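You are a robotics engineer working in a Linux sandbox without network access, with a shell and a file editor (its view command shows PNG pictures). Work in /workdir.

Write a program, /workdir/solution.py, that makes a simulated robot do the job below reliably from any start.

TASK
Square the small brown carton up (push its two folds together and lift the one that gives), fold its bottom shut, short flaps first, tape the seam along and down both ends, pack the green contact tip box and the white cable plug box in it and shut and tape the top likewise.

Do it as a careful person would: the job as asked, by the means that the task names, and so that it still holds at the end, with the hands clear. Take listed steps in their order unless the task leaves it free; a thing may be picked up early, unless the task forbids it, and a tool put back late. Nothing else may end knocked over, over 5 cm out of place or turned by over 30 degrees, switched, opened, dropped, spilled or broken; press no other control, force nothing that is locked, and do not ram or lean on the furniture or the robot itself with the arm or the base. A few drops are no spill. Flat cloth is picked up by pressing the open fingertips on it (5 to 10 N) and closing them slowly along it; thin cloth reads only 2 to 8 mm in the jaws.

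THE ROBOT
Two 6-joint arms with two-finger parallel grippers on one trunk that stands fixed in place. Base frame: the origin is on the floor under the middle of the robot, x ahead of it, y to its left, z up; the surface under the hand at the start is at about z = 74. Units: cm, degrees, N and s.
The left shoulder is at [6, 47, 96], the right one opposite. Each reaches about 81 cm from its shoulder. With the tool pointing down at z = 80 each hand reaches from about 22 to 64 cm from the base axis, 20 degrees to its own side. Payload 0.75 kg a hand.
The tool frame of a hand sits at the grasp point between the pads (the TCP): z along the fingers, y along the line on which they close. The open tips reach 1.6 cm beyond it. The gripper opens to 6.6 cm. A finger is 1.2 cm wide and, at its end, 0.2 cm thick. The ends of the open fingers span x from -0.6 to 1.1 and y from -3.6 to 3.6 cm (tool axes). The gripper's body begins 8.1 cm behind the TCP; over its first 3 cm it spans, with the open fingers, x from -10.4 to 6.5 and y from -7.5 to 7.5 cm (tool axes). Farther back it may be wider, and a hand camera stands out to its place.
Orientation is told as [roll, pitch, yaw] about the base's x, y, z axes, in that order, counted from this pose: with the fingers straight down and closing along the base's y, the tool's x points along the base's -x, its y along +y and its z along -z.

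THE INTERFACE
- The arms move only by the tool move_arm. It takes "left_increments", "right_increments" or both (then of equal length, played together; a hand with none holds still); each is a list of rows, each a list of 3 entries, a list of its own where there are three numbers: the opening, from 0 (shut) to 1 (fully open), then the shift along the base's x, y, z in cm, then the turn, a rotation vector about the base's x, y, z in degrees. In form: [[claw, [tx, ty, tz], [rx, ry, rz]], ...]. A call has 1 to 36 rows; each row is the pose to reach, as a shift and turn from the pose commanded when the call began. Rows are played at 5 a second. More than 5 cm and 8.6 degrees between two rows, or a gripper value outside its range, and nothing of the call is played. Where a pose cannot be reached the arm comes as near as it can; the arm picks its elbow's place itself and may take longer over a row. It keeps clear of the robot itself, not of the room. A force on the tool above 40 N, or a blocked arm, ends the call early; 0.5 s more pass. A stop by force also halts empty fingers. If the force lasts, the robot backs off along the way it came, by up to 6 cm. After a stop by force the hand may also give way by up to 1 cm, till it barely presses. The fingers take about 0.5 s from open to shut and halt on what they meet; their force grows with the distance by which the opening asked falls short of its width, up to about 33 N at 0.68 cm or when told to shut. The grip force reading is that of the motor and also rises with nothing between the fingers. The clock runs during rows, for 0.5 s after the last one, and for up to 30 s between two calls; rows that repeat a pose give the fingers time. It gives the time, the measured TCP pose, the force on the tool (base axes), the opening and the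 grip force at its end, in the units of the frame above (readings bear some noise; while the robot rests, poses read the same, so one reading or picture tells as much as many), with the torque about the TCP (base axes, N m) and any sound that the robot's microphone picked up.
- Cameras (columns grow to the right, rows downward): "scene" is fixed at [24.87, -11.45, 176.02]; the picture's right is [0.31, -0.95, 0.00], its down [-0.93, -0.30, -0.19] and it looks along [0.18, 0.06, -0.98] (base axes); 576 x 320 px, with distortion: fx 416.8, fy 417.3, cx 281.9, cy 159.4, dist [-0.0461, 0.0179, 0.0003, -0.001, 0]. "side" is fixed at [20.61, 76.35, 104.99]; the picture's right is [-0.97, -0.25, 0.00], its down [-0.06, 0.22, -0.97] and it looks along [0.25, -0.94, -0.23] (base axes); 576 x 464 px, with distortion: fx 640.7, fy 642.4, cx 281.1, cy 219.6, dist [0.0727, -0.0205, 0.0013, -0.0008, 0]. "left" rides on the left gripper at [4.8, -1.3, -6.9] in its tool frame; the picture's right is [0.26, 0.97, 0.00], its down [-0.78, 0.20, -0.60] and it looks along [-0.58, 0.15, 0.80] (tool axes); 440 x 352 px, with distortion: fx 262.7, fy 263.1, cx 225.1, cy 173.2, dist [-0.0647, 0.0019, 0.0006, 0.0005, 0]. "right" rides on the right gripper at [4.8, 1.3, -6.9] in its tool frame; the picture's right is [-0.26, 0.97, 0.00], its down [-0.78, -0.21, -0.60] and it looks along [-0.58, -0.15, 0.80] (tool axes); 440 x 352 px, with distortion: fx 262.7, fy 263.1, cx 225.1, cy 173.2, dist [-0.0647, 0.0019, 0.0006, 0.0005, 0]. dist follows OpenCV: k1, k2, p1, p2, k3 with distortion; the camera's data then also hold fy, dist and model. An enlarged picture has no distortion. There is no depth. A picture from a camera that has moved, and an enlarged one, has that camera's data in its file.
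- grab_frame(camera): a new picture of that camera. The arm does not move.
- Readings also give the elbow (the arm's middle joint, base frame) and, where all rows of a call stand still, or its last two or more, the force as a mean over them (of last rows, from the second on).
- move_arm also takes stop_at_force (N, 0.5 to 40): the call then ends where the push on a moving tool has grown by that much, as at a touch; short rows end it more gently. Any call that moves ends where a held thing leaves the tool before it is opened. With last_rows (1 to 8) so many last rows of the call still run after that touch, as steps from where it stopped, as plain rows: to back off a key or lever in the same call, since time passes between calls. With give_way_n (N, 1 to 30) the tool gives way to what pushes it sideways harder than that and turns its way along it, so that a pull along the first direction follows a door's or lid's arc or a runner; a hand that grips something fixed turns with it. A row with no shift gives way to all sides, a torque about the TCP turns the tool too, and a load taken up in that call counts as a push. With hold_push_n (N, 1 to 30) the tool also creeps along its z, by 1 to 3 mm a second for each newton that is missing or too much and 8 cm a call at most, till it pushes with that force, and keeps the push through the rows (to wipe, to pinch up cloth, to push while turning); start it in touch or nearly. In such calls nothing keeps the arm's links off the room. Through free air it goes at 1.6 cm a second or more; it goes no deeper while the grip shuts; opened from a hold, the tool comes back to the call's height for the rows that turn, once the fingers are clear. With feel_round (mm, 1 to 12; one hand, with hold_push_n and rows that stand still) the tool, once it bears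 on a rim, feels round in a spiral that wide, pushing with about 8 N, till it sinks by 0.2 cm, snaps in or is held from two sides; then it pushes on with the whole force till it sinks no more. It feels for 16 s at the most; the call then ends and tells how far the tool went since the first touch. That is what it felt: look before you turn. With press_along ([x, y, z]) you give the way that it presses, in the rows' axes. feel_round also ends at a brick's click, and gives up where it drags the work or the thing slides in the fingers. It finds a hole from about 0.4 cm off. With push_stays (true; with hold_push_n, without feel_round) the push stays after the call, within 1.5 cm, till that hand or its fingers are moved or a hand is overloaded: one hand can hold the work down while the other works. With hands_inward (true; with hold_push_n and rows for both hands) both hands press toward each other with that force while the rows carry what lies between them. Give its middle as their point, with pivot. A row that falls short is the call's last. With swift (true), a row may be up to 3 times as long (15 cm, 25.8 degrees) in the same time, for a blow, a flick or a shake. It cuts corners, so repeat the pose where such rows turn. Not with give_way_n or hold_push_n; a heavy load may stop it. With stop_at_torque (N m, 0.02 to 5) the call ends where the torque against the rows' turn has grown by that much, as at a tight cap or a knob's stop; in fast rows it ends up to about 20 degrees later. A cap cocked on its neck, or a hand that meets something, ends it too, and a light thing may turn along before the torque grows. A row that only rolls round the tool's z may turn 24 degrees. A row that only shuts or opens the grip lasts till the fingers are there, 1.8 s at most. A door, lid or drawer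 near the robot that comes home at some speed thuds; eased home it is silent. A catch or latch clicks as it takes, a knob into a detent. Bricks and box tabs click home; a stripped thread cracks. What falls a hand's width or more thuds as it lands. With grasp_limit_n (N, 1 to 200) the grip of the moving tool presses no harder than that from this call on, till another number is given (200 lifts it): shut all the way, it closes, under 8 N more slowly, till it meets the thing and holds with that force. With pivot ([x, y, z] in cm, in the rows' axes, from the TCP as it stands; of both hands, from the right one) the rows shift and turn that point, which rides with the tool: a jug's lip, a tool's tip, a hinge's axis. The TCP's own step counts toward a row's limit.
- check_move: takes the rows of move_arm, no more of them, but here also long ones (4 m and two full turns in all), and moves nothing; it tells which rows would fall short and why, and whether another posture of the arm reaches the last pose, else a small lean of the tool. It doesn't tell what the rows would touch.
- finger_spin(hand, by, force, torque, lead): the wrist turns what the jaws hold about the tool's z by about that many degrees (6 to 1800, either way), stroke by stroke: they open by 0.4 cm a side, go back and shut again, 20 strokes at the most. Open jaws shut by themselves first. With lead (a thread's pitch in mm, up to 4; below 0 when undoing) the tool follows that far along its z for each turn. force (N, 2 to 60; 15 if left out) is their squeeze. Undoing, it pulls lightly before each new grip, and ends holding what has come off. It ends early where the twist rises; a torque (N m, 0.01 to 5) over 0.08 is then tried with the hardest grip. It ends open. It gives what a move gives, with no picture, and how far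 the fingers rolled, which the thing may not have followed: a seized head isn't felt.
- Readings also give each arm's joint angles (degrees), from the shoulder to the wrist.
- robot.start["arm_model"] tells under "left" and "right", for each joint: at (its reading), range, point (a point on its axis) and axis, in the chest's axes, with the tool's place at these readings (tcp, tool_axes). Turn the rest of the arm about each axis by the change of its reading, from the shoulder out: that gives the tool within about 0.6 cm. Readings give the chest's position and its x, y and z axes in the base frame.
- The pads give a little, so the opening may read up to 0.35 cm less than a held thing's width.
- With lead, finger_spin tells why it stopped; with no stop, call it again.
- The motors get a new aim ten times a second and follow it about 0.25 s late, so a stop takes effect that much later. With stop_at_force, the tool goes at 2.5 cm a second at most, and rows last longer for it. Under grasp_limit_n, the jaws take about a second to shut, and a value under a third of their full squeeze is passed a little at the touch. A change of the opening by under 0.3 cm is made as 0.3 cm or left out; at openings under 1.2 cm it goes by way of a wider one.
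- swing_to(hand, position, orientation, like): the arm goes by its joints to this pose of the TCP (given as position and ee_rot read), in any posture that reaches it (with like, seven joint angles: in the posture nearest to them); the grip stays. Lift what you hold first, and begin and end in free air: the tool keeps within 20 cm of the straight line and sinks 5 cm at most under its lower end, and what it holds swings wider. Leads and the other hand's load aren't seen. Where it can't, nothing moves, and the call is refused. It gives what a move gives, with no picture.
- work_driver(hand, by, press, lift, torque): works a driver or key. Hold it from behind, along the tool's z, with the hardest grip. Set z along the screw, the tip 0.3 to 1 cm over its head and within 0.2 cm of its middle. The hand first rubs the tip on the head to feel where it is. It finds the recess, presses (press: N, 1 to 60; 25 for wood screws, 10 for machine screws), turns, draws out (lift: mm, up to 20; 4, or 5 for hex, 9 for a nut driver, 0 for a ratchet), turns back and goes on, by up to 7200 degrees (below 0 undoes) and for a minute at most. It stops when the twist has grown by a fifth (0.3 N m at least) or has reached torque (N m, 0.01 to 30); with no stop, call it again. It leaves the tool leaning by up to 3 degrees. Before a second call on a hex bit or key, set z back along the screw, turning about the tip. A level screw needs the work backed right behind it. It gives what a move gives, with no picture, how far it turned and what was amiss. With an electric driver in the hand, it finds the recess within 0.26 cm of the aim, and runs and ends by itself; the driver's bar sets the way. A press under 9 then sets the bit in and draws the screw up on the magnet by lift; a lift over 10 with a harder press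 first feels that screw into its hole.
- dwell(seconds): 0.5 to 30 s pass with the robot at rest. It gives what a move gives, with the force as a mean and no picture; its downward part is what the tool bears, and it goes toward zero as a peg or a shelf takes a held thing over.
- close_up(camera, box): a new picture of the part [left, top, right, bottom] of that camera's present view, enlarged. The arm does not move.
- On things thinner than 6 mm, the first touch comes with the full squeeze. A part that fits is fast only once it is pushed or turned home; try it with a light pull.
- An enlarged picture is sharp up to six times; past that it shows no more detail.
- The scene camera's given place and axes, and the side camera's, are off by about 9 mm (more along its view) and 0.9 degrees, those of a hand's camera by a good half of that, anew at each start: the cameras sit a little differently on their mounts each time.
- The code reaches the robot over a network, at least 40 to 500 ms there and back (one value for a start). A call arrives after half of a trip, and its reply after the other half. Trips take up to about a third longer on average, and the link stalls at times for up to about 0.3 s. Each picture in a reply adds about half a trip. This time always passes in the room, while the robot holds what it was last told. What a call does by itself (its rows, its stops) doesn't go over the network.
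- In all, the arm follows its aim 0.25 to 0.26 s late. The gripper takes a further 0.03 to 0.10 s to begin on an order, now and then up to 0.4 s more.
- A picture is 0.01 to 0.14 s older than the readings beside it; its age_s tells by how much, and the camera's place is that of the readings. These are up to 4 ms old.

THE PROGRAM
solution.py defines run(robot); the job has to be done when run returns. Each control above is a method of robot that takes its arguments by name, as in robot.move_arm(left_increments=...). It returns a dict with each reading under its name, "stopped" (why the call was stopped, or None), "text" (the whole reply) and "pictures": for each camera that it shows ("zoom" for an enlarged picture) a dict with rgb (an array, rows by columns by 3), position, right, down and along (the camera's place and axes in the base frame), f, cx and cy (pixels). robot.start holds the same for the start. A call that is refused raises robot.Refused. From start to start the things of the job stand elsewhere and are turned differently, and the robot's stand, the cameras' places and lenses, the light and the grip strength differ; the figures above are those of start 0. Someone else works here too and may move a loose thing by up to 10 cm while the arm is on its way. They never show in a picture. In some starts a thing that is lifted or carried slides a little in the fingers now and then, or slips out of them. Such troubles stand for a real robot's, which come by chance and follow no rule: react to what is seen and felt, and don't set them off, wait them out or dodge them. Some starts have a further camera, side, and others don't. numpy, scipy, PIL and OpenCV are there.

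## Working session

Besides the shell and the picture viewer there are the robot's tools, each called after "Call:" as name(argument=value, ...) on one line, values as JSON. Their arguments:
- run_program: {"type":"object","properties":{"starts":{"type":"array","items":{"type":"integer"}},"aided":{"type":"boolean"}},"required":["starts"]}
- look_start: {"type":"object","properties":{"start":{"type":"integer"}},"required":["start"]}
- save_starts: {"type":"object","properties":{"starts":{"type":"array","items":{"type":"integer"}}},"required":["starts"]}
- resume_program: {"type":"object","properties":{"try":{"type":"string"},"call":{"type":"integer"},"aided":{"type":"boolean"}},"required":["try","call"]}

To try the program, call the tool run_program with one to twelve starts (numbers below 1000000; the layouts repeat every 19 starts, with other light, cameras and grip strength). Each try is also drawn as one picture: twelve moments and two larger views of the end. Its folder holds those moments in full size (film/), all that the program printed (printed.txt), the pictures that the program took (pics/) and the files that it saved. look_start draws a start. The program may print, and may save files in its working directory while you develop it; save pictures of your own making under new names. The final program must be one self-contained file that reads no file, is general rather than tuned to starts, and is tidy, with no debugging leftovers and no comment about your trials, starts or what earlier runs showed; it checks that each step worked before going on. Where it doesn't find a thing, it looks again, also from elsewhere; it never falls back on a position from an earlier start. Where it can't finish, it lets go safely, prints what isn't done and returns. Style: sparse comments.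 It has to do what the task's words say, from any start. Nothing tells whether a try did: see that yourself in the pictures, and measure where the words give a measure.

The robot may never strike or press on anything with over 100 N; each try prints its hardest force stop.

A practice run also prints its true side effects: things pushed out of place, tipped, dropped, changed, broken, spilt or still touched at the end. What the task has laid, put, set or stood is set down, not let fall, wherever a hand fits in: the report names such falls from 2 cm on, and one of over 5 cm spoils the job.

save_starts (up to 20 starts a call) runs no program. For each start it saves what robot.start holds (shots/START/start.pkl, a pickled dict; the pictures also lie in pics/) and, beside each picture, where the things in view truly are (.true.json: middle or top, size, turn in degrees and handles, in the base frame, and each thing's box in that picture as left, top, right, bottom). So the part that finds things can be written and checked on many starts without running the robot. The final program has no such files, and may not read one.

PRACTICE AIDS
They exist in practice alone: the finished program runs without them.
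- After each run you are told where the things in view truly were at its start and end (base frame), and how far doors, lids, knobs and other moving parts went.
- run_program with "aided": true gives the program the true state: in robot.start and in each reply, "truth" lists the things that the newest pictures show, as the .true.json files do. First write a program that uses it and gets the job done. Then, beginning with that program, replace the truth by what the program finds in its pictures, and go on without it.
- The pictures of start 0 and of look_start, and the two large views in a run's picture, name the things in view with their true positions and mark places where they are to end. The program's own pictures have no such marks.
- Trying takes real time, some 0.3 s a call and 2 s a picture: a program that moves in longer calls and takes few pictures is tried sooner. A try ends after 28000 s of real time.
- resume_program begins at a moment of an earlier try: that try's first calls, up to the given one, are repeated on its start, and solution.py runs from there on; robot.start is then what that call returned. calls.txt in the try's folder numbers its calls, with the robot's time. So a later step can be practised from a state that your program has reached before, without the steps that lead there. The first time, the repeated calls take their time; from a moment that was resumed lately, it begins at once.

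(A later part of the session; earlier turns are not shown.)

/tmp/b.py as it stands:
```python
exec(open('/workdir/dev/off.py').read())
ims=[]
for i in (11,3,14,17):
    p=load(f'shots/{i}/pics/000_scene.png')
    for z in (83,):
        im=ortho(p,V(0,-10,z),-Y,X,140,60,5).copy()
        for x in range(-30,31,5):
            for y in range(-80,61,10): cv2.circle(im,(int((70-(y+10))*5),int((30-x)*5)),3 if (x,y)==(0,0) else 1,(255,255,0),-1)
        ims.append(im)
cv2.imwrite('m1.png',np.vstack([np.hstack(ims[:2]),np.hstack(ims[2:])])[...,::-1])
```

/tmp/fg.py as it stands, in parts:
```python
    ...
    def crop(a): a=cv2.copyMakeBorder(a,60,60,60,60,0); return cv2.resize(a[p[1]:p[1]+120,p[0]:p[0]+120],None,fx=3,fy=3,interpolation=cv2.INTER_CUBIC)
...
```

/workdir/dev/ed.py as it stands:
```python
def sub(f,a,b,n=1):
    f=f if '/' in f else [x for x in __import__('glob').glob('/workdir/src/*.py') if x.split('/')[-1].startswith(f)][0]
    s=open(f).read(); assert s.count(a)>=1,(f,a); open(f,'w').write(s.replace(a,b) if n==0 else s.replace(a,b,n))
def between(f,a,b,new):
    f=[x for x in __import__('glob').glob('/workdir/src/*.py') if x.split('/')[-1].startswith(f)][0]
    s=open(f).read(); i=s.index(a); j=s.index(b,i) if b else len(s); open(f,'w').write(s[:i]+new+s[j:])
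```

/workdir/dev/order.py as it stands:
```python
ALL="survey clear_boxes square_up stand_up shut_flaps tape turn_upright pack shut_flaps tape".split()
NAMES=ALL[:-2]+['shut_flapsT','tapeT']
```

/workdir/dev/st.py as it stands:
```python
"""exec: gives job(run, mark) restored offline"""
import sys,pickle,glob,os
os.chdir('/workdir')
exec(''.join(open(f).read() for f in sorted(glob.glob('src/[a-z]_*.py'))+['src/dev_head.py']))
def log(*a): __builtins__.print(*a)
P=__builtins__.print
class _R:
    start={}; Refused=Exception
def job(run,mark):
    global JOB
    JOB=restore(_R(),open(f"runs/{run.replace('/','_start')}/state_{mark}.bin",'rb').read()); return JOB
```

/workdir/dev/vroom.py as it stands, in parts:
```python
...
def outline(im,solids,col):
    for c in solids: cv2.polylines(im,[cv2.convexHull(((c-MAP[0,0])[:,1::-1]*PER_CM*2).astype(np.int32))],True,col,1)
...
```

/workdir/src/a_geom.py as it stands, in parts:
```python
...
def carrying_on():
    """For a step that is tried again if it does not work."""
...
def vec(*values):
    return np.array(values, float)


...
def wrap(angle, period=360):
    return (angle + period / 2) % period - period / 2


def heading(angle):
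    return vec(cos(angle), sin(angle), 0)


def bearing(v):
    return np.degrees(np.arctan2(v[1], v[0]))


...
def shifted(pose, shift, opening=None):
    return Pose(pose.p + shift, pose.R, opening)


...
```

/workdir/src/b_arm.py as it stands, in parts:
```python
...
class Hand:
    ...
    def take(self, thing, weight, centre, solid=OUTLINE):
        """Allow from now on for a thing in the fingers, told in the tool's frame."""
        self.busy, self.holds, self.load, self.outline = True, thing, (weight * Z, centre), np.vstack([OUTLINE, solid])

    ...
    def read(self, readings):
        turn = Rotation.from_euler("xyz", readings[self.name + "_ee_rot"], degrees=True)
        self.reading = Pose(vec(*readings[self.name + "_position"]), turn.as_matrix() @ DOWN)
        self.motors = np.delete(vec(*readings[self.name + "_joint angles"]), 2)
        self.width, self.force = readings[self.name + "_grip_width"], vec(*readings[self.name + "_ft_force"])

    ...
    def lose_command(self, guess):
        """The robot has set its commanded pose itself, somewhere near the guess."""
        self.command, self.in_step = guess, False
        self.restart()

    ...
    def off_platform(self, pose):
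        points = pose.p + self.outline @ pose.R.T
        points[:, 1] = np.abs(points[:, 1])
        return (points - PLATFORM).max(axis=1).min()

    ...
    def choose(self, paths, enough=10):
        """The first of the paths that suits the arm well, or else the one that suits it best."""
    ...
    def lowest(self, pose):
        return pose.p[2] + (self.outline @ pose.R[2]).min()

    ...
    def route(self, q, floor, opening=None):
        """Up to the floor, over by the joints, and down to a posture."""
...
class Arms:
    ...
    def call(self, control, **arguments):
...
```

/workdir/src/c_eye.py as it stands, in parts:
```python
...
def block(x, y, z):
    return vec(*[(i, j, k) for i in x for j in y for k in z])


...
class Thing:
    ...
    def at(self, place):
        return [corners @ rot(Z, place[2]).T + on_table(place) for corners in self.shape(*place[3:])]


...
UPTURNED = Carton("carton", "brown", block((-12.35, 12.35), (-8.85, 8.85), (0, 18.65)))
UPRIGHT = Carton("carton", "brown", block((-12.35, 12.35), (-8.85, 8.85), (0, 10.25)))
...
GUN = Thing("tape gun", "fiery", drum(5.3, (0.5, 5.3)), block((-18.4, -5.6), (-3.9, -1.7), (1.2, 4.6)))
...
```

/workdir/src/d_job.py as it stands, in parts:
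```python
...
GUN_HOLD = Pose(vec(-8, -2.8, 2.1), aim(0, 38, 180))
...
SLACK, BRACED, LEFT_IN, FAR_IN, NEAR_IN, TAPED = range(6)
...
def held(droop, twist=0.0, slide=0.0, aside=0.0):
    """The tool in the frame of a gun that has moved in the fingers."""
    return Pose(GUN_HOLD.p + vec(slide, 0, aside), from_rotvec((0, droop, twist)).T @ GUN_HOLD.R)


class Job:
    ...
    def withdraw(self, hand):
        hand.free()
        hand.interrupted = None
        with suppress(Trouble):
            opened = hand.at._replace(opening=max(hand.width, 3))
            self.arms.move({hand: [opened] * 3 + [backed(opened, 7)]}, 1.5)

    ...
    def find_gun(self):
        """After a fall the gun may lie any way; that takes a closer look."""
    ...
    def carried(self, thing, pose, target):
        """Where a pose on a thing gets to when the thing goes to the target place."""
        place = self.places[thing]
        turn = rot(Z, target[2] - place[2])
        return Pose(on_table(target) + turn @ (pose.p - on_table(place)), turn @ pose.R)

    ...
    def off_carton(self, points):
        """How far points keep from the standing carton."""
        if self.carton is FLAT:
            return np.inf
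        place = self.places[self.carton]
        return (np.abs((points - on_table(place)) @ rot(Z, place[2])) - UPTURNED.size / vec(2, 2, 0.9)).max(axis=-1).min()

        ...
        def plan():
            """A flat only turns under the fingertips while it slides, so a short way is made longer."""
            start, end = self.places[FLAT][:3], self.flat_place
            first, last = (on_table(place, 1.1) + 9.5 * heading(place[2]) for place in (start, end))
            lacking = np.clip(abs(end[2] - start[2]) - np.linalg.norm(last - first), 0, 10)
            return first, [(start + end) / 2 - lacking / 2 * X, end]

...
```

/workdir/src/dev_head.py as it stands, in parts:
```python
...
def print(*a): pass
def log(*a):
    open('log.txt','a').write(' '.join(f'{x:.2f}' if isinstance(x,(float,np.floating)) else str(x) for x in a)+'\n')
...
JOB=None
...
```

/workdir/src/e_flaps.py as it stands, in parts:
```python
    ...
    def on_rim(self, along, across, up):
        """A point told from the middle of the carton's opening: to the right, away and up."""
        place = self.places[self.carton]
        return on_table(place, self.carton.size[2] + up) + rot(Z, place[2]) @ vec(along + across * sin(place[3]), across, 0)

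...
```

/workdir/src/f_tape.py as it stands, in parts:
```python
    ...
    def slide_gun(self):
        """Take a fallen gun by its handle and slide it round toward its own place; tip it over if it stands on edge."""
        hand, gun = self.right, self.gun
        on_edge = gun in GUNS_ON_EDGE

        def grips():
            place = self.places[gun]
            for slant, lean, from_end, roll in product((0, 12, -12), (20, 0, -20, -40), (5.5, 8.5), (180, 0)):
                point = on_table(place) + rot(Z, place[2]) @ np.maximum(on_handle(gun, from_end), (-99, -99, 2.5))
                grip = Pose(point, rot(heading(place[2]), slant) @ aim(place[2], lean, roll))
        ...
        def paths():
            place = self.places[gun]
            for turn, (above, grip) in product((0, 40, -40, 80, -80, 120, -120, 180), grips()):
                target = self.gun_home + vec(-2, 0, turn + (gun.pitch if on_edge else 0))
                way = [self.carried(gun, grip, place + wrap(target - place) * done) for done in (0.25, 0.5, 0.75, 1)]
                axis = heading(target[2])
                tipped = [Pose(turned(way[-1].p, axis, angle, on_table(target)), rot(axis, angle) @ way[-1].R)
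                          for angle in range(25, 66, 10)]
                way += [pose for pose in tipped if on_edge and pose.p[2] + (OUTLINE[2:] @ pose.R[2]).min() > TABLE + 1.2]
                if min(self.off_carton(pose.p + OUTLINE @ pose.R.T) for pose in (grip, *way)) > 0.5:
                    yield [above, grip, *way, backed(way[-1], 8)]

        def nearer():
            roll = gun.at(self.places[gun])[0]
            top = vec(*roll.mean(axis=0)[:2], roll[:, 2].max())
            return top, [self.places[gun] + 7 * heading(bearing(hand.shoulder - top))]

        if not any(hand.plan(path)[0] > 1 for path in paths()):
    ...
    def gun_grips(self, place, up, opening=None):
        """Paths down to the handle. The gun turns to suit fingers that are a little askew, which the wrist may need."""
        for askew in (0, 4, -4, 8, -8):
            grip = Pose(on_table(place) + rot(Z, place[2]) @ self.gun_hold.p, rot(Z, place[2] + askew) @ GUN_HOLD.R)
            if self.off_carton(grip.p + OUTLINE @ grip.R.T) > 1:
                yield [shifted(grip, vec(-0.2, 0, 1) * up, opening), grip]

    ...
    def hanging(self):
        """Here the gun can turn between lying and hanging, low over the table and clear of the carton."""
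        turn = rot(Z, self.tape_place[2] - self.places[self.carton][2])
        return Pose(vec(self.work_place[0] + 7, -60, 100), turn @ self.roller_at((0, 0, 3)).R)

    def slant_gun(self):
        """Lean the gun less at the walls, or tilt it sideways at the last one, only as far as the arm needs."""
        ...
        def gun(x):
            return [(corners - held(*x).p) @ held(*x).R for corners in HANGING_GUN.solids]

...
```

```bash
cd /workdir; cat > /tmp/extra.py <<'E'
def fallen():
    j=JOB; j.arms.call('dwell',seconds=0.5)
    for h in (j.left,j.right): h.lose_command(h.reading)
    j.carton=UPTURNED; j.places[UPTURNED]=vec(*j.tape_place,0,90,90,90,90); j.folded=TAPED; j.gun_home=j.places[GUN]; j.floor=j.on_rim(0,0,4)[2]
    log('  home',j.gun_home)
def once():
    j=JOB; j.find_gun()
    with carrying_on(): j.slide_gun()
    j.withdraw(j.right); j.find_gun()
E
dev/b.py 'fallen() once()@112/200917:survey'; cat dev/extra_drop.py | cut -c1-220
```

```text
resume 112_start200917 48
def drop(k):
    J=JOB; h=J.right
    try:
        J.take_gun()
        rng=np.random.default_rng(k+int(J.places[FLAT][0]*100))
        for _ in range(20):
            back=heading(-48+rng.uniform(-30,30)); across=np.cross(back,Z)
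            tilt,lean,up=[(rng.uniform(15,25),rng.uniform(-10,10),3),(0,rng.uniform(-45,-30),0),(rng.uniform(-5,8),rng.uniform(-40,20),6)][k]
            gun=rot(back,tilt)@rot(across,lean)@np.column_stack([-Z,back,across])
            pose=Pose(vec(J.work_place[0]+11+6*(k==0),-63,74+up+(14.5 if k==1 else 21)),gun@J.gun_hold.R)
            if h.plan([pose])[0]>4: break
        J.arms.travel({h:shifted(pose,7*Z)},79); J.arms.move({h:pose}); h.free(); J.arms.grip(h,OPEN); J.arms.move({h:backed(h.goal,9)})
        log('DROPPED',k)
        J.return_gun()
    except Trouble as e:
        log('FAILED',k,e,'>'.join(f.name for f in traceback.extract_tb(e.__traceback__)[1:])); J.let_go()
```

Call:
resume_program(try="111_start200917", call=289, aided=true)

```text
start 200917: the program ran to its end; ended at 679 s after 33 calls; force stops 0; side effects: none; picture: runs/113_start200917/film.png
truly, at the start (base frame, cm): small brown carton middle [36.2, -7.4, 74.2], turned -84.0 degrees; green contact tip box middle [37.4, 21.5, 75.7], turned 102.0 degrees; small brown carton inside top [31.7, -7.8, 82.8], turned -84.0 degrees; white cable plug box middle [49.2, 14.2, 76.2], turned -141.0 degrees; small brown carton back wall middle [37.9, -24.3, 75.2], turned to 178.0 degrees (shut 90.0, open 0.0); small brown carton right wall middle [38.2, -27.8, 74.5], turned to 2.0 degrees (shut 90.0, open 0.0); small brown carton back top flap middle [47.2, -23.4, 75.2], turned to 0.0 degrees (shut 90.0, open 0.0); small brown carton back bottom flap middle [28.5, -25.2, 75.2], turned to 0.0 degrees (shut 90.0, open 0.0); small brown carton right top flap middle [47.1, -26.9, 74.5], turned to -0.0 degrees (shut 90.0, open 0.0); small brown carton right bottom flap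 middle [29.3, -28.7, 74.5], turned to -0.0 degrees (shut 90.0, open 0.0); small brown carton left wall middle [35.8, -3.9, 74.9], turned to 2.0 degrees (shut 90.0, open 0.0); small brown carton front top flap middle [45.5, -6.5, 74.2], turned to 0.0 degrees (shut 90.0, open 0.0); small brown carton front bottom flap middle [26.8, -8.3, 74.2], turned to 0.0 degrees (shut 90.0, open 0.0); small brown carton left top flap middle [44.8, -3.0, 74.9], turned to 0.0 degrees (shut 90.0, open 0.0); small brown carton left bottom flap middle [26.9, -4.8, 74.9], turned to 0.0 degrees (shut 90.0, open 0.0); carton leaflet middle [71.0, -21.0, 87.3], turned -90.0 degrees
truly, at the end (base frame, cm): small brown carton middle [45.4, -10.0, 87.6], turned 133.0 degrees; green contact tip box middle [37.3, 21.6, 75.7], turned 102.0 degrees; small brown carton inside top [39.0, -15.8, 92.1], turned 133.0 degrees; white cable plug box middle [52.8, 21.2, 76.2], turned 179.0 degrees; red tape gun middle [61.2, -68.7, 78.9], turned 153.0 degrees; folded orange t-shirt middle [46.0, 46.6, 76.9], turned -89.0 degrees; small brown carton left wall middle [47.1, -24.7, 87.6], turned to 89.1 degrees (shut 90.0, open 0.0); lens cloth middle [71.7, -62.5, 75.6], its own corners [[70.6, -50.8, 74.1], [75.9, -58.2, 74.1], [68.1, -74.4, 74.2], [69.4, -72.1, 75.1]], 22% lying open; small brown carton left bottom flap middle [44.3, -21.5, 92.3], turned to 90.0 degrees (shut 90.0, open 0.0); folded orange t-shirt middle [46.6, 45.8, 74.9], turned -91.0 degrees
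truly, parts that move: small brown carton back wall turns from 90 (shut) to 0 (open) degrees: 178 at the start, 45 to 178 on the way, 90.9 at the end; small brown carton right wall turns from 90 (shut) to 0 (open) degrees: 2 at the start, 2 to 135 on the way, 89.1 at the end; small brown carton back top flap turns from 90 (shut) to 0 (open) degrees: 0 at the start, -0.9 to 2.9 on the way, 1.5 at the end; small brown carton back bottom flap turns from 90 (shut) to 0 (open) degrees: 0 at the start, -2.6 to 90.3 on the way, 90 at the end; small brown carton right top flap turns from 90 (shut) to 0 (open) degrees: -0 at the start, -0 to -0 on the way, -0 at the end; small brown carton right bottom flap turns from 90 (shut) to 0 (open) degrees: -0 at the start, -0 to 115 on the way, 90 at the end; small brown carton left wall turns from 90 (shut) to 0 (open) degrees: 2 at the start, 2 to 135 on the way, 89.1 at the end; small brown carton front top flap turns from 90 (shut) to 0 (open) degrees: 0 at the start, -1.1 to 2.6 on the way, 0.1 at the end
```

```bash
cd /workdir; cut -c1-260 runs/113_start200917/log.txt; ls runs/113_start200917/film runs/113_start200917/pics | tr '\n' ' '
```

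```text
  home [ 48.25 -53.66  -0.95]
MARK fallen 50
  see 54 tape  2 None near [ 82. -76. -20.] 
  see 54 tape  2 [ 79.5 -81.  -17.9] 
  see 54 tape  2 [ 57.7 -63.6 148.5] 
  see 54 tape  2 [ 61.2 -68.9 -46.9] 
  see 54 tape  2 [ 76.8 -73.1 164.5] 
  gun lies 2 [ 57.68 -63.59 148.48] None
  see 57 tape  2 None near [ 57. -66. 132.] 
  see 57 tape  2 None near [ 58. -66. 156.] 
  see 57 tape  2 [ 57.6 -63.5 148.2] [-1.7  4.1  1.2]
  see 57 tape  2 None near [ 61. -71. -20.] 
  see 57 tape  2 [ 55.4 -68.9 -33.4] [-3.9 -1.3 -0.4]
  gun lies 2 [ 57.6 -63.5 148.2] {'name': 'red tape gun', 'centre': [59.3, -67.6, 78.9], 'size': [30.7, 12.5, 5.8], 'yaw': 147.0, 'tilt': 90, 'foot_top_z': [67.6, 90.3], 'handles': [[67.2, -72.7, 77.2]]}
  see 60 tape  2 [ 57.7 -63.6 148.6] [-1.6  4.   1.6]
   62 touch F l[0. 1. 0.] r[-2.  2. 30.] l[-0.07 -0.04 -0.02] r[-0.27 -0.26  0.12] 
   63 drag F l[ 1.  0. -0.] r[ 7. -3. -2.] l[-0.07 -0.04 -0.02] r[-1.01  0.18 -2.48] 
  see 65 tape  1 None near [ 51. -61. 149.] 
  see 70 tape  2 None near [ 85. -74. -12.] 
  see 70 tape  2 [ 78.2 -78.7 -10.5] 
  see 70 tape  2 [ 59.2 -64.8 153.7] 
  see 70 tape  2 [  54.8  -65.9 -124.1] 
  see 70 tape  2 [ 79.  -72.2 172.2] 
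  gun lies 2 [ 59.16 -64.8  153.74] None
  see 73 tape  2 None near [ 59. -67. 140.] 
  see 73 tape  2 None near [ 60. -68. 164.] 
  see 73 tape  2 [ 59.1 -64.8 153.9] [-2.1  3.9  0.9]
  see 73 tape  2 None near [ 62. -73. -28.] 
  see 73 tape  2 [ 57.4 -70.3 -28.1] [-3.8 -1.6 -1.1]
  gun lies 2 [ 59.14 -64.75 153.95] {'name': 'red tape gun', 'centre': [61.2, -68.7, 78.9], 'size': [30.7, 12.5, 5.8], 'yaw': 153.0, 'tilt': 90, 'foot_top_z': [67.6, 90.3], 'handles': [[69.5, -72.9, 77.2]]}
  see 77 tape  2 None near [ 85. -74. -12.] 
  see 77 tape  2 [ 78.2 -78.7 -10.5] 
  see 77 tape  2 [ 59.1 -64.8 153.8] 
  see 77 tape  2 None near [  55.  -67. -124.] 
  see 77 tape  2 [ 79.  -72.2 172.2] 
  gun lies 2 [ 59.15 -64.8  153.78] None
  see 80 tape  2 None near [ 58. -67. 140.] 
  see 80 tape  2 [ 59.  -68.2 163.4] [-2.2  0.5 10.4]
  see 80 tape  2 [ 59.1 -64.7 153.7] [-2.1  4.   0.7]
  see 80 tape  2 None near [ 62. -73. -28.] 
  see 80 tape  2 [ 57.4 -70.3 -28.6] [-3.8 -1.6 -1.6]
  gun lies 2 [ 59.11 -64.74 153.68] {'name': 'red tape gun', 'centre': [61.2, -68.7, 78.9], 'size': [30.7, 12.5, 5.8], 'yaw': 153.0, 'tilt': 90, 'foot_top_z': [67.6, 90.3], 'handles': [[69.5, -72.9, 77.2]]}
MARK once 81
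runs/113_start200917/film: 00_0s.png 01_25s.png 02_55s.png 03_99s.png 04_133s.png 05_175s.png 06_222s.png 07_281s.png 08_360s.png 09_500s.png 10_624s.png 11_679s.png  runs/113_start200917/pics: 339_scene.json 339_scene.png 340_zoom.json 340_zoom.png 342_right.json 342_right.png 343_zoom.json 343_zoom.png 345_right.json 345_right.png 346_zoom.json 346_zoom.png 351_zoom.json 351_zoom.png 355_scene.json 355_scene.png 356_zoom.json 356_zoom.png 358_right.json 358_right.png 359_zoom.json 359_zoom.png 362_scene.json 362_scene.png 363_zoom.json 363_zoom.png 365_right.json 365_right.png 366_zoom.json 366_zoom.png 
```

View /workdir/runs/113_start200917/film.png

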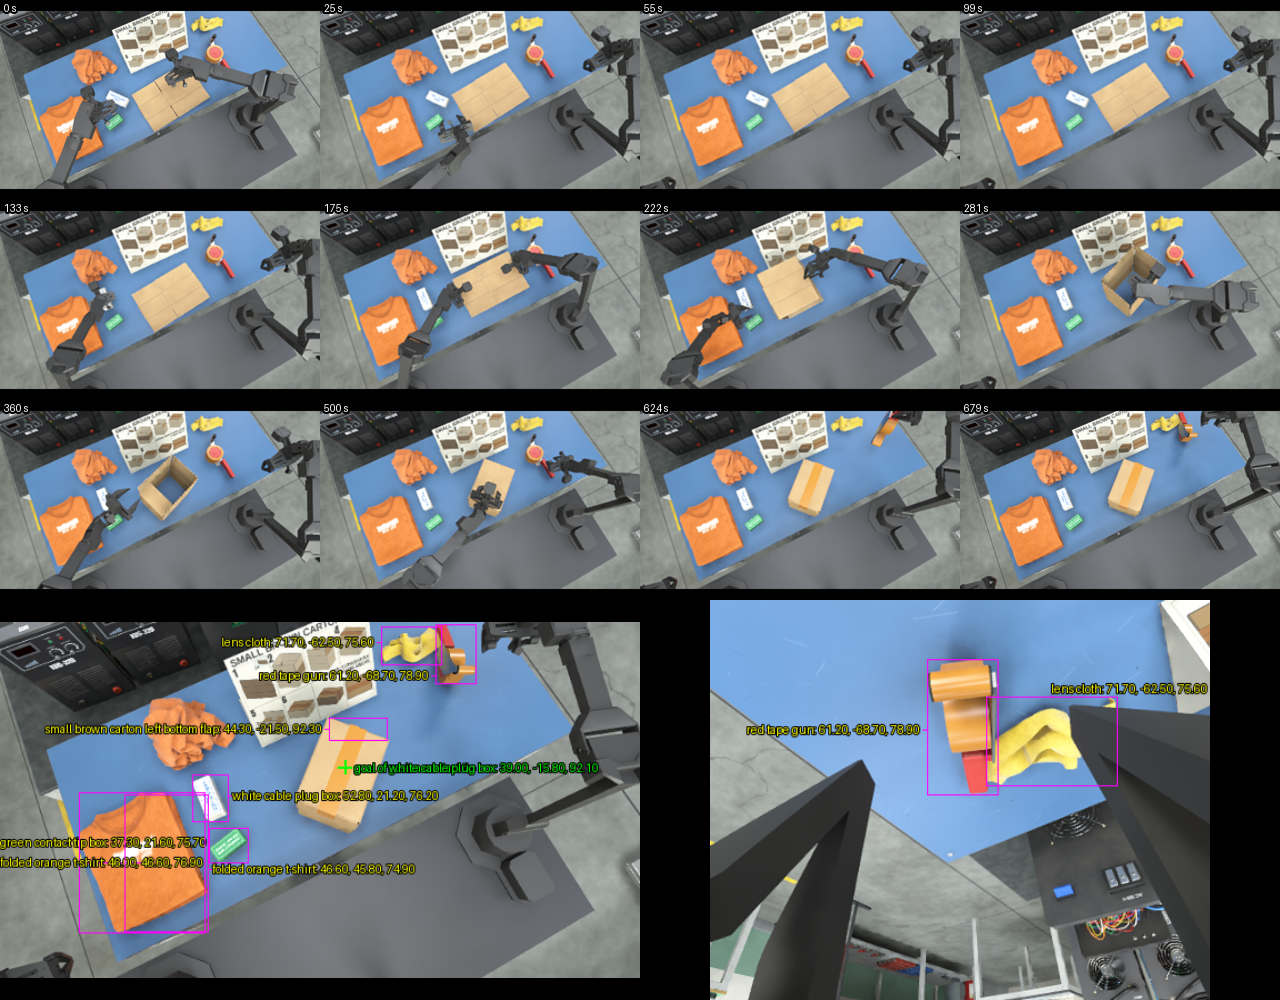

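```bash
cd /workdir; cat > /tmp/t2.py <<'E'
exec(open('/workdir/dev/st.py').read())
import glob
def show(run,full=True):
    j=job(run,'survey'); h=j.right
    j.carton=UPTURNED; j.places[UPTURNED]=vec(*j.tape_place,0,90,90,90,90); j.gun_home=j.places[GUN]; j.gun_hold=held(9)
    h.take(GUN, 2.5, vec(4, 1, 0) @ GUN_HOLD.R, (block((-18.4, 11.6), (-7.3, 5.3), (-1, 5.3)) - GUN_HOLD.p) @ GUN_HOLD.R)
    path=j.slant_gun(); h.q=h.plan(path)[1]
    above,grip=h.choose(j.gun_grips(j.gun_home,4),4)
    q=h.plan([above,grip])[1]
    P(run,'E',round(j.edge),'home',j.gun_home.round(),'q',h.q.round(),q.round())
    R=h.route(q,78)
    for p in R[::4]:
        roll=p.p+p.R@((vec(0,0,2.9)-j.gun_hold.p)@j.gun_hold.R)
        if full: P('   tcp',p.p.round(),'roll',roll.round(),'low',round(h.lowest(p)))
show('112/200917'); show('112/965410'); show('109/315125')
E
python3 /tmp/t2.py; ls -d runs/105_* | tr '\n' ' '
```

```text
  tilt (-30, 65, 0) 25
112/200917 E 21 home [ 48. -54.  -1.] q [-36.   5. 106.  47.  65. -99.] [-23.  13. 147. 137.  20.  23.]
   tcp [ 47. -59. 100.] roll [ 48. -62.  91.] low 79
   tcp [ 49. -57.  99.] roll [ 48. -56.  90.] low 77
   tcp [ 49. -56.  95.] roll [ 49. -51.  89.] low 77
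   tcp [ 49. -56.  92.] roll [ 50. -49.  88.] low 80
   tcp [ 46. -57.  87.] roll [ 51. -50.  86.] low 80
   tcp [ 41. -56.  82.] roll [ 49. -53.  82.] low 78
   tcp [ 39. -56.  80.] roll [ 47. -54.  80.] low 77
  tilt (-10, 65, 4) 12.7298045905236
112/965410 E 36 home [ 60. -54. -17.] q [-30.  17.  89.  45.  64. -90.] [  -5.   24.  124. -113.   11.  -54.]
   tcp [ 54. -60.  98.] roll [ 55. -64.  91.] low 78
   tcp [ 52. -62.  96.] roll [ 52. -67.  90.] low 77
   tcp [ 50. -64.  94.] roll [ 50. -71.  89.] low 77
   tcp [ 49. -66.  91.] roll [ 50. -74.  88.] low 77
   tcp [ 49. -67.  87.] roll [ 50. -75.  85.] low 77
   tcp [ 49. -67.  87.] roll [ 53. -75.  86.] low 80
   tcp [ 51. -66.  86.] roll [ 56. -73.  87.] low 82
   tcp [ 52. -63.  85.] roll [ 59. -68.  86.] low 81
   tcp [ 52. -59.  84.] roll [ 60. -62.  84.] low 79
   tcp [ 51. -54.  81.] roll [ 60. -55.  81.] low 78
  tilt (-30, 65, 0) 25
109/315125 E 26 home [ 52. -59. -15.] q [-36.   5. 106.  47.  65. -99.] [-21.  16. 140. 164.  14.  11.]
   tcp [ 47. -59. 100.] roll [ 48. -62.  92.] low 80
   tcp [ 50. -58. 100.] roll [ 51. -57.  91.] low 79
   tcp [ 52. -58.  99.] roll [ 53. -54.  91.] low 80
   tcp [ 53. -58.  97.] roll [ 55. -52.  91.] low 82
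   tcp [ 52. -60.  93.] roll [ 56. -53.  91.] low 84
   tcp [ 50. -60.  89.] roll [ 56. -55.  88.] low 80
   tcp [ 46. -60.  84.] roll [ 54. -58.  84.] low 78
   tcp [ 43. -60.  80.] roll [ 51. -59.  80.] low 77
runs/105_start58 runs/105_start59 runs/105_start60 runs/105_start62 runs/105_start63 runs/105_start65 runs/105_start66 runs/105_start67 runs/105_start68 runs/105_start71 runs/105_start72 runs/105_start75 
```

```bash
cd /workdir; cat > /tmp/e2.py <<'E'
exec(open('dev/ed.py').read())
sub('f_','''            roll = gun.at(self.places[gun])[0]
            top = vec(*roll.mean(axis=0)[:2], roll[:, 2].max())
            return top, [self.places[gun] + 7 * heading(bearing(hand.shoulder - top))]
''','''            """A roll on edge would only turn under the fingertips, so they go down behind it."""
            place = self.places[gun]
            middle, axis = gun.at(place)[0].mean(axis=0), heading(place[2])
            way = heading(bearing(hand.shoulder - middle))
            if on_edge and abs(way @ axis) > 0.6:
                way = np.sign(way @ axis) * axis
            return middle + (1.7 * Z - 6.3 * way if on_edge else 2.4 * Z), [place + 7 * way]
''')
E
python3 /tmp/e2.py; grep -n "def drum" -A6 src/c_eye.py; dev/b.py 'fallen() return_gun@112/200917:survey'; for s in 721408 283822 901467; do awk '{printf "%s:%d%s ", $1, $2, ($4=="move_arm"?"":substr($4,1,2))}' runs/111_start$s/calls.txt | grep -o '\([^ ]* \)\{6\}[0-9]*:[0-9]*sw' | tr '\n' '|'; echo; echo; done
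```

```text
11:def drum(radius, z):
12-    return vec(*[radius * heading(angle) + k * Z for angle in range(0, 360, 15) for k in z])
13-
14-
15-def footprint(solids, border=0.0, origin=MAP[0, 0], shape=MAP.shape[:2]):
16-    """Mask on the map of convex solids seen from above."""
17-    mask = np.zeros(shape, np.uint8)
resume 112_start200917 48
125:274 126:276 127:278 128:280 129:283 130:287 131:288sw|199:442 200:444 201:452 202:453gr 203:454cl 204:459 205:460sw|312:704 313:705 314:707 315:712 316:714 317:721 318:722sw|338:788 339:793 340:794gr 341:799 342:799cl 343:804 344:806sw|369:856 370:858 371:861 372:863 373:866 374:871 375:873sw|437:996 438:998 439:1005 440:1005gr 441:1006cl 442:1011 443:1013sw|549:1257 550:1258 551:1260 552:1265 553:1267 554:1275 555:1276sw|

115:221 116:221gr 117:221cl 118:221gr 119:221cl 120:227 121:228sw|158:305 159:313 160:314 161:314gr 162:315cl 163:319 164:321sw|276:540 277:541 278:542 279:547 280:549 281:555 282:556sw|302:616 303:621 304:621gr 305:626 306:626cl 307:631 308:632sw|333:675 334:677 335:679 336:682 337:684 338:689 339:690sw|351:712 352:713 353:714 354:717 355:719 356:721 357:722sw|422:836 423:838 424:844 425:844gr 426:844cl 427:849 428:850sw|538:1068 539:1069 540:1070 541:1075 542:1077 543:1084 544:1085sw|

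130:265 131:266gr 132:266cl 133:266gr 134:267cl 135:273 136:274sw|172:354 173:356 174:364 175:364gr 176:365cl 177:370 178:372sw|291:619 292:621 293:622 294:627 295:629 296:636 297:637sw|317:700 318:705 319:705gr 320:710 321:710cl 322:715 323:717sw|348:763 349:766 350:768 351:771 352:773 353:778 354:780sw|419:901 420:902 421:909 422:909gr 423:910cl 424:915 425:916sw|544:1162 545:1163 546:1164 547:1170 548:1172 549:1179 550:1180sw|
```

Call:
resume_program(try="111_start200917", call=289, aided=true)

```text
start 200917: the program ran to its end; ended at 757 s after 66 calls; force stops 0; side effects: hs cloth was pushed out of place; picture: runs/114_start200917/film.png
truly, at the start (base frame, cm): small brown carton middle [36.2, -7.4, 74.2], turned -84.0 degrees; green contact tip box middle [37.4, 21.5, 75.7], turned 102.0 degrees; small brown carton inside top [31.7, -7.8, 82.8], turned -84.0 degrees; white cable plug box middle [49.2, 14.2, 76.2], turned -141.0 degrees; small brown carton back wall middle [37.9, -24.3, 75.2], turned to 178.0 degrees (shut 90.0, open 0.0); small brown carton right wall middle [38.2, -27.8, 74.5], turned to 2.0 degrees (shut 90.0, open 0.0); small brown carton back top flap middle [47.2, -23.4, 75.2], turned to 0.0 degrees (shut 90.0, open 0.0); small brown carton back bottom flap middle [28.5, -25.2, 75.2], turned to 0.0 degrees (shut 90.0, open 0.0); small brown carton right top flap middle [47.1, -26.9, 74.5], turned to -0.0 degrees (shut 90.0, open 0.0); small brown carton right bottom flap middle [29.3, -28.7, 74.5], turned to -0.0 degrees (shut 90.0, open 0.0); small brown carton left wall middle [35.8, -3.9, 74.9], turned to 2.0 degrees (shut 90.0, open 0.0); small brown carton front top flap middle [45.5, -6.5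, 74.2], turned to 0.0 degrees (shut 90.0, open 0.0); small brown carton front bottom flap middle [26.8, -8.3, 74.2], turned to 0.0 degrees (shut 90.0, open 0.0); small brown carton left top flap middle [44.8, -3.0, 74.9], turned to 0.0 degrees (shut 90.0, open 0.0); small brown carton left bottom flap middle [26.9, -4.8, 74.9], turned to 0.0 degrees (shut 90.0, open 0.0); carton leaflet middle [71.0, -21.0, 87.3], turned -90.0 degrees
truly, at the end (base frame, cm): green contact tip box middle [37.3, 21.6, 75.7], turned 102.0 degrees; small brown carton inside top [39.0, -15.8, 92.1], turned 133.0 degrees; white cable plug box middle [52.8, 21.2, 76.2], turned 179.0 degrees; folded orange t-shirt middle [46.0, 46.6, 76.9], turned -89.0 degrees; red tape gun middle [45.0, -54.6, 76.9], turned 0.0 degrees; small brown carton back wall middle [32.4, -21.5, 87.6], turned to 90.9 degrees (shut 90.0, open 0.0); folded orange t-shirt middle [46.6, 45.8, 74.9], turned -91.0 degrees; small brown carton back bottom flap middle [35.6, -18.6, 92.7], turned to 90.0 degrees (shut 90.0, open 0.0); small brown carton left bottom flap middle [44.3, -21.5, 92.3], turned to 90.0 degrees (shut 90.0, open 0.0); small brown carton left wall middle [47.1, -24.7, 87.6], turned to 89.1 degrees (shut 90.0, open 0.0)
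truly, parts that move: small brown carton back wall turns from 90 (shut) to 0 (open) degrees: 178 at the start, 90.9 to 178 on the way, 90.9 at the end; small brown carton right wall turns from 90 (shut) to 0 (open) degrees: 2 at the start, 2 to 2 on the way, 2 at the end; small brown carton back top flap turns from 90 (shut) to 0 (open) degrees: 0 at the start, 0 to 1.5 on the way, 1.5 at the end; small brown carton back bottom flap turns from 90 (shut) to 0 (open) degrees: 0 at the start, 0 to 90 on the way, 90 at the end; small brown carton right top flap turns from 90 (shut) to 0 (open) degrees: -0 at the start, -0 to -0 on the way, -0 at the end; small brown carton right bottom flap turns from 90 (shut) to 0 (open) degrees: -0 at the start, -0 to 90 on the way, 90 at the end; small brown carton left wall turns from 90 (shut) to 0 (open) degrees: 2 at the start, 2 to 89.1 on the way, 89.1 at the end; small brown carton front top flap turns from 90 (shut) to 0 (open) degrees: 0 at the start, 0 to 0 on the way, 0 at the end
```

```bash
cd /workdir; grep -v "  see.*tape  2" runs/114_start200917/log.txt | cut -c1-240; python3 - <<'E'
import sys,glob,os
sys.path.insert(0,'dev'); from mont import mont
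f=sorted(glob.glob('runs/114_start200917/pics/*_scene.png'))
from PIL import Image
ims=[Image.open(x).crop((330,0,530,150)).resize((600,450),Image.LANCZOS) for x in f]
W=Image.new('RGB',(1800,450*((len(ims)+2)//3)))
for i,im in enumerate(ims): W.paste(im,(600*(i%3),450*(i//3)))
W.save('m1.png'); print(f)
E
```

```text
  home [ 48.25 -53.66  -0.95]
MARK fallen 50
  gun lies 2 [ 57.72 -63.62 148.5 ] None
  gun lies 2 [ 57.58 -63.47 148.21] {'name': 'red tape gun', 'centre': [59.3, -67.6, 78.9], 'size': [30.7, 12.5, 5.8], 'yaw': 147.0, 'tilt': 90, 'foot_top_z': [67.6, 90.3], 'handles': [[67.2, -72.7, 77.2]]}
  gun lies 2 [ 58.15 -63.77 148.65] None
  gun lies 2 [ 57.56 -63.46 148.23] {'name': 'red tape gun', 'centre': [59.3, -67.6, 78.9], 'size': [30.7, 12.5, 5.8], 'yaw': 147.0, 'tilt': 90, 'foot_top_z': [67.6, 90.3], 'handles': [[67.2, -72.7, 77.2]]}
   68 touch F l[0. 0. 1.] r[ 2. -1. 24.] l[-0.07 -0.04 -0.02] r[-0.47 -0.12 -0.72] 
   69 drag F l[ 0.  0. -1.] r[ 8. -4. 12.] l[-0.07 -0.04 -0.02] r[-0.37  0.09 -0.82] 
  see 71 tape  1 [ 50.5 -60.2 159.6] [-2.6  3.7  0.6]
  gun lies 2 [ 50.55 -60.22 159.51] {'name': 'red tape gun', 'centre': [53.1, -63.9, 78.9], 'size': [30.7, 12.5, 5.8], 'yaw': 159.0, 'tilt': 90, 'foot_top_z': [67.6, 90.3], 'handles': [[61.8, -67.3, 77.2]]}
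  gun lies 2 [ 50.53 -60.17 159.45] {'name': 'red tape gun', 'centre': [53.1, -63.9, 78.9], 'size': [30.7, 12.5, 5.8], 'yaw': 159.0, 'tilt': 90, 'foot_top_z': [67.6, 90.3], 'handles': [[61.8, -67.3, 77.2]]}
   86 gun l[-0.01 -0.01 -0.01] r[-0.07  0.11 -0.16] 
   90 slid l[-0.01 -0.01 -0.01] r[-0.1   0.16 -0.23] W89.1 backB:90 leftB:90
  gun lies 0 [ 47.55 -61.04  22.  ] {'name': 'red tape gun', 'centre': [45.0, -63.0, 76.9], 'size': [30.7, 12.5, 5.8], 'yaw': 23.0, 'tilt': 1, 'foot_top_z': [73.9, 79.9], 'handles': [[37.0, -68.2, 77.0]]}
  see 99 tape  1 [ 47.7 -60.9  22.5] [-0.1 -0.2 -0.5]
   102 gun l[-0.01 -0.01 -0.01] r[ 0.13 -0.03 -0.14] W89.1 
  gun lies 0 [ 48.21 -53.68  -0.7 ] {'name': 'red tape gun', 'centre': [45.0, -54.6, 76.9], 'size': [30.7, 12.5, 5.8], 'yaw': 0.0, 'tilt': 0, 'foot_top_z': [74.0, 79.8], 'handles': [[35.6, -56.3, 76.9]]}
MARK return_gun 114
['runs/114_start200917/pics/340_scene.png', 'runs/114_start200917/pics/346_scene.png', 'runs/114_start200917/pics/361_scene.png', 'runs/114_start200917/pics/373_scene.png', 'runs/114_start200917/pics/377_scene.png', 'runs/114_start200917/pics/382_scene.png', 'runs/114_start200917/pics/389_scene.png', 'runs/114_start200917/pics/399_scene.png']
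```

View /workdir/m1.png

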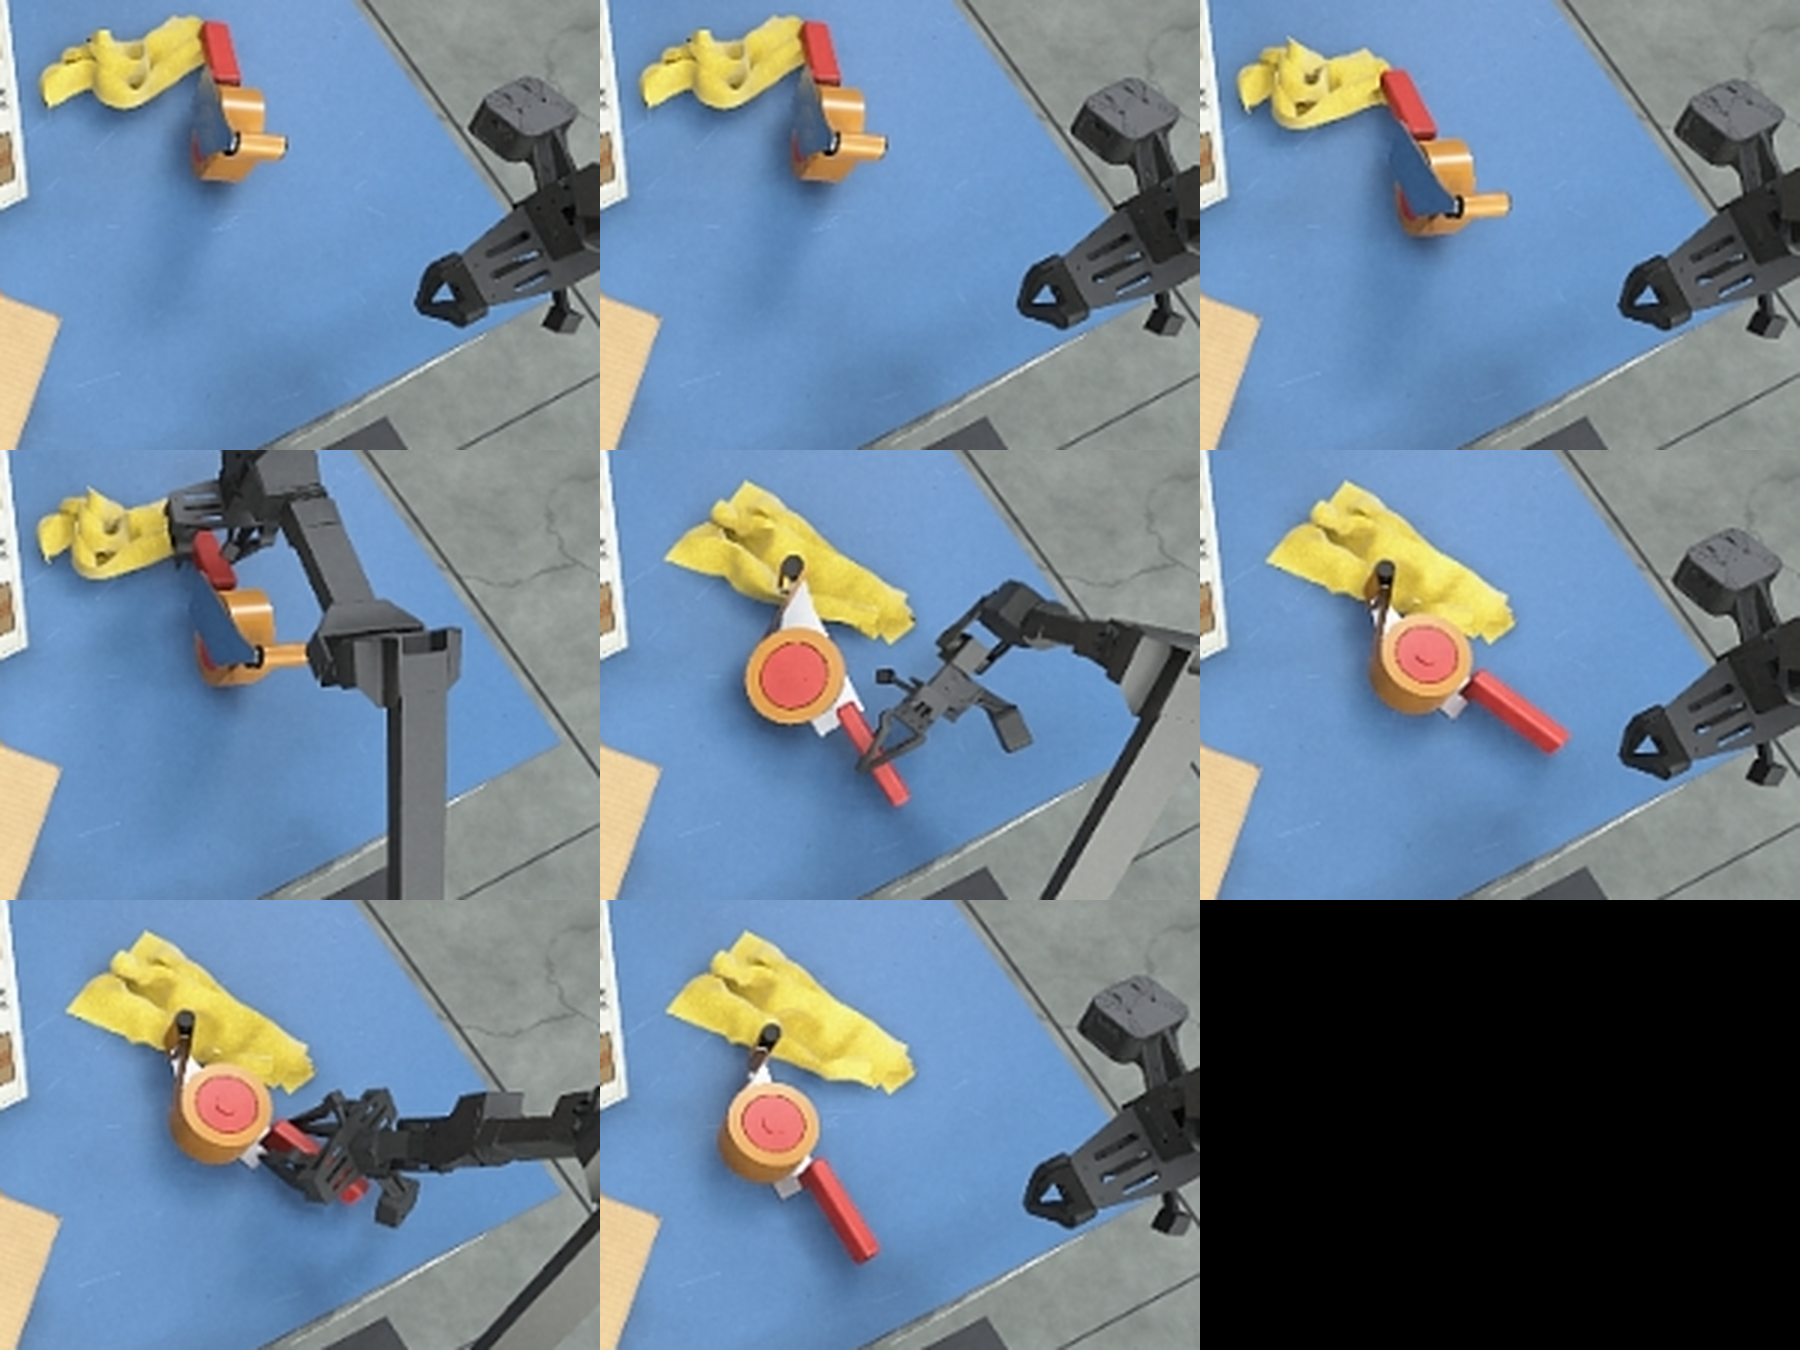

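```bash
cd /workdir; cat > /tmp/e3.py <<'E'
exec(open('dev/ed.py').read())
sub('f_','''                way = [self.carried(gun, grip, place + wrap(target - place) * done) for done in (0.25, 0.5, 0.75, 1)]
''','''                way = [shifted(self.carried(gun, grip, place + wrap(target - place) * done), up * Z)
                       for done, up in ((0, 3), (0.25, 3), (0.5, 3), (0.75, 3), (1, 3), (1, 0))]
''')
sub('f_','''Take a fallen gun by its handle and slide it round toward its own place; tip it over if it stands on edge.''','''Raise a fallen gun's handle and slide it round toward its own place; tip it over if it stands on edge.''')
sub('f_','vec(self.work_place[0] + 7, -60, 100)','vec(max(self.edge + 18, 38), -60, 100)')
E
python3 /tmp/e3.py; cat > /tmp/t2.py <<'E'
exec(open('/workdir/dev/st.py').read())
import glob
def log(*a): pass
def show(run):
    out=[]
    for old in (True,False):
        j=job(run,'survey'); h=j.right
        if old: j.edge0=j.edge; j.edge=j.work_place[0]-11
        for carton in (UPTURNED,UPRIGHT):
            j.carton=carton; j.places[carton]=vec(*j.tape_place,0,90,90,90,90); j.gun_home=j.places[GUN]; j.gun_hold=held(9)
            h.take(GUN, 2.5, vec(4, 1, 0) @ GUN_HOLD.R, (block((-18.4, 11.6), (-7.3, 5.3), (-1, 5.3)) - GUN_HOLD.p) @ GUN_HOLD.R)
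            path=j.slant_gun(); m,h.q=h.plan(path); q0=h.q
            above,grip=h.choose(j.gun_grips(j.gun_home,4),4)
            q=h.plan([above,grip])[1]
            R=h.route(q,78)
            rolls=vec(*[p.p+p.R@((vec(0,0,2.9)-j.gun_hold.p)@j.gun_hold.R) for p in R])
            if carton is UPTURNED: out.append(f"{j.gun_slant} m{m:.0f} flip{int(q[4]*q0[4]<0)} x{rolls[:,0].min():.0f}..{rolls[:,0].max():.0f} y{rolls[:,1].min():.0f}..{rolls[:,1].max():.0f} plat{min(h.off_platform(p) for p in R):.0f} cart{min(j.off_carton(p.p+h.outline@p.R.T) for p in R):.0f}")
            else: out.append(f"{j.gun_slant} m{m:.0f}")
    P(run,'E',round(j.edge),j.gun_home.round(),'\n    ',out[:2],'\n    ',out[2:])
seen=set()
for f in sorted(glob.glob('runs/1[01]*_start*/state_survey.bin'))[::-1]:
    r=f.split('/')[1].replace('_start','/'); l=int(r.split('/')[1])%19
    if l in seen: continue
    try:
        j=job(r,'survey')
    except Exception as e: continue
    seen.add(l)
    if j.edge<28: show(r)
P(sorted(seen))
E
python3 /tmp/t2.py; dev/b.py 'fallen() return_gun@112/200917:survey'
```

```text
112/200917 E 21 [ 48. -54.  -1.] 
     ['(-30, 65, 0) m25 flip0 x47..51 y-62..-49 plat5 cart9', '(-30, 65, 0) m19'] 
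     ['(-30, 65, 0) m25 flip0 x41..49 y-62..-50 plat5 cart7', '(-30, 65, 0) m19']
109/611997 E 26 [ 56. -47.   8.] 
     ['(-30, 65, 0) m25 flip0 x48..56 y-62..-45 plat14 cart8', '(-30, 65, 0) m19'] 
     ['(-30, 65, 0) m25 flip0 x46..56 y-62..-45 plat14 cart8', '(-30, 65, 0) m19']
109/315125 E 26 [ 52. -59. -15.] 
     ['(-30, 65, 0) m25 flip0 x48..56 y-62..-52 plat9 cart13', '(-30, 65, 0) m19'] 
     ['(-30, 65, 0) m25 flip0 x46..56 y-62..-52 plat9 cart12', '(-30, 65, 0) m19']
108/382989 E 27 [ 57. -59.   7.] 
     ['(-30, 65, 0) m25 flip0 x47..56 y-63..-54 plat14 cart12', '(-30, 65, 0) m19'] 
     ['(-30, 65, 0) m25 flip0 x46..56 y-63..-54 plat14 cart12', '(-30, 65, 0) m19']
108/264689 E 26 [ 49. -54.   6.] 
     ['(-30, 65, 0) m25 flip0 x47..50 y-62..-50 plat6 cart8', '(-30, 65, 0) m19'] 
     ['(-30, 65, 0) m25 flip0 x46..49 y-62..-50 plat6 cart8', '(-30, 65, 0) m19']
106/812092 E 26 [ 52. -68.  -8.] 
     ['(-30, 65, 0) m25 flip0 x47..52 y-68..-59 plat9 cart14', '(-30, 65, 0) m19'] 
     ['(-30, 65, 0) m25 flip0 x45..52 y-68..-59 plat9 cart13', '(-30, 65, 0) m19']
106/808291 E 26 [ 49. -67. -22.] 
     ['(-30, 65, 0) m25 flip0 x48..53 y-67..-57 plat6 cart14', '(-30, 65, 0) m19'] 
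     ['(-30, 65, 0) m25 flip0 x46..53 y-67..-57 plat6 cart14', '(-30, 65, 0) m19']
106/446618 E 26 [ 56. -68.  -2.] 
     ['(-30, 65, 0) m25 flip0 x47..55 y-68..-59 plat13 cart14', '(-30, 65, 0) m19'] 
     ['(-30, 65, 0) m25 flip0 x45..55 y-68..-59 plat13 cart13', '(-30, 65, 0) m19']
106/36306 E 20 [ 45. -67.  -8.] 
     ['(-30, 65, 0) m25 flip0 x44..47 y-67..-58 plat4 cart13', '(-30, 65, 0) m19'] 
     ['(-30, 65, 0) m25 flip0 x39..45 y-67..-58 plat4 cart10', '(-30, 65, 0) m19']
105/75 E 27 [ 56. -62.  19.] 
     ['(-30, 65, 0) m25 flip0 x46..55 y-63..-57 plat15 cart13', '(-30, 65, 0) m19'] 
     ['(-30, 65, 0) m25 flip0 x45..55 y-63..-57 plat15 cart12', '(-30, 65, 0) m19']
105/72 E 25 [ 52. -65.  -3.] 
     ['(-30, 65, 0) m25 flip0 x47..52 y-65..-57 plat9 cart13', '(-30, 65, 0) m19'] 
     ['(-30, 65, 0) m25 flip0 x45..52 y-65..-57 plat9 cart12', '(-30, 65, 0) m19']
105/65 E 26 [ 49. -57.   6.] 
     ['(-30, 65, 0) m25 flip0 x47..49 y-62..-53 plat6 cart10', '(-30, 65, 0) m19'] 
     ['(-30, 65, 0) m25 flip0 x45..49 y-62..-53 plat6 cart9', '(-30, 65, 0) m19']
105/59 E 26 [ 51. -61. -25.] 
     ['(-30, 65, 0) m25 flip0 x34..51 y-83..-61 plat9 cart15', '(-30, 65, 0) m19'] 
     ['(-30, 65, 0) m25 flip0 x32..51 y-83..-61 plat9 cart15', '(-30, 65, 0) m19']
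[0, 1, 2, 3, 4, 5, 6, 7, 8, 9, 10, 11, 12, 13, 14, 15, 16, 17, 18]
resume 112_start200917 48
```

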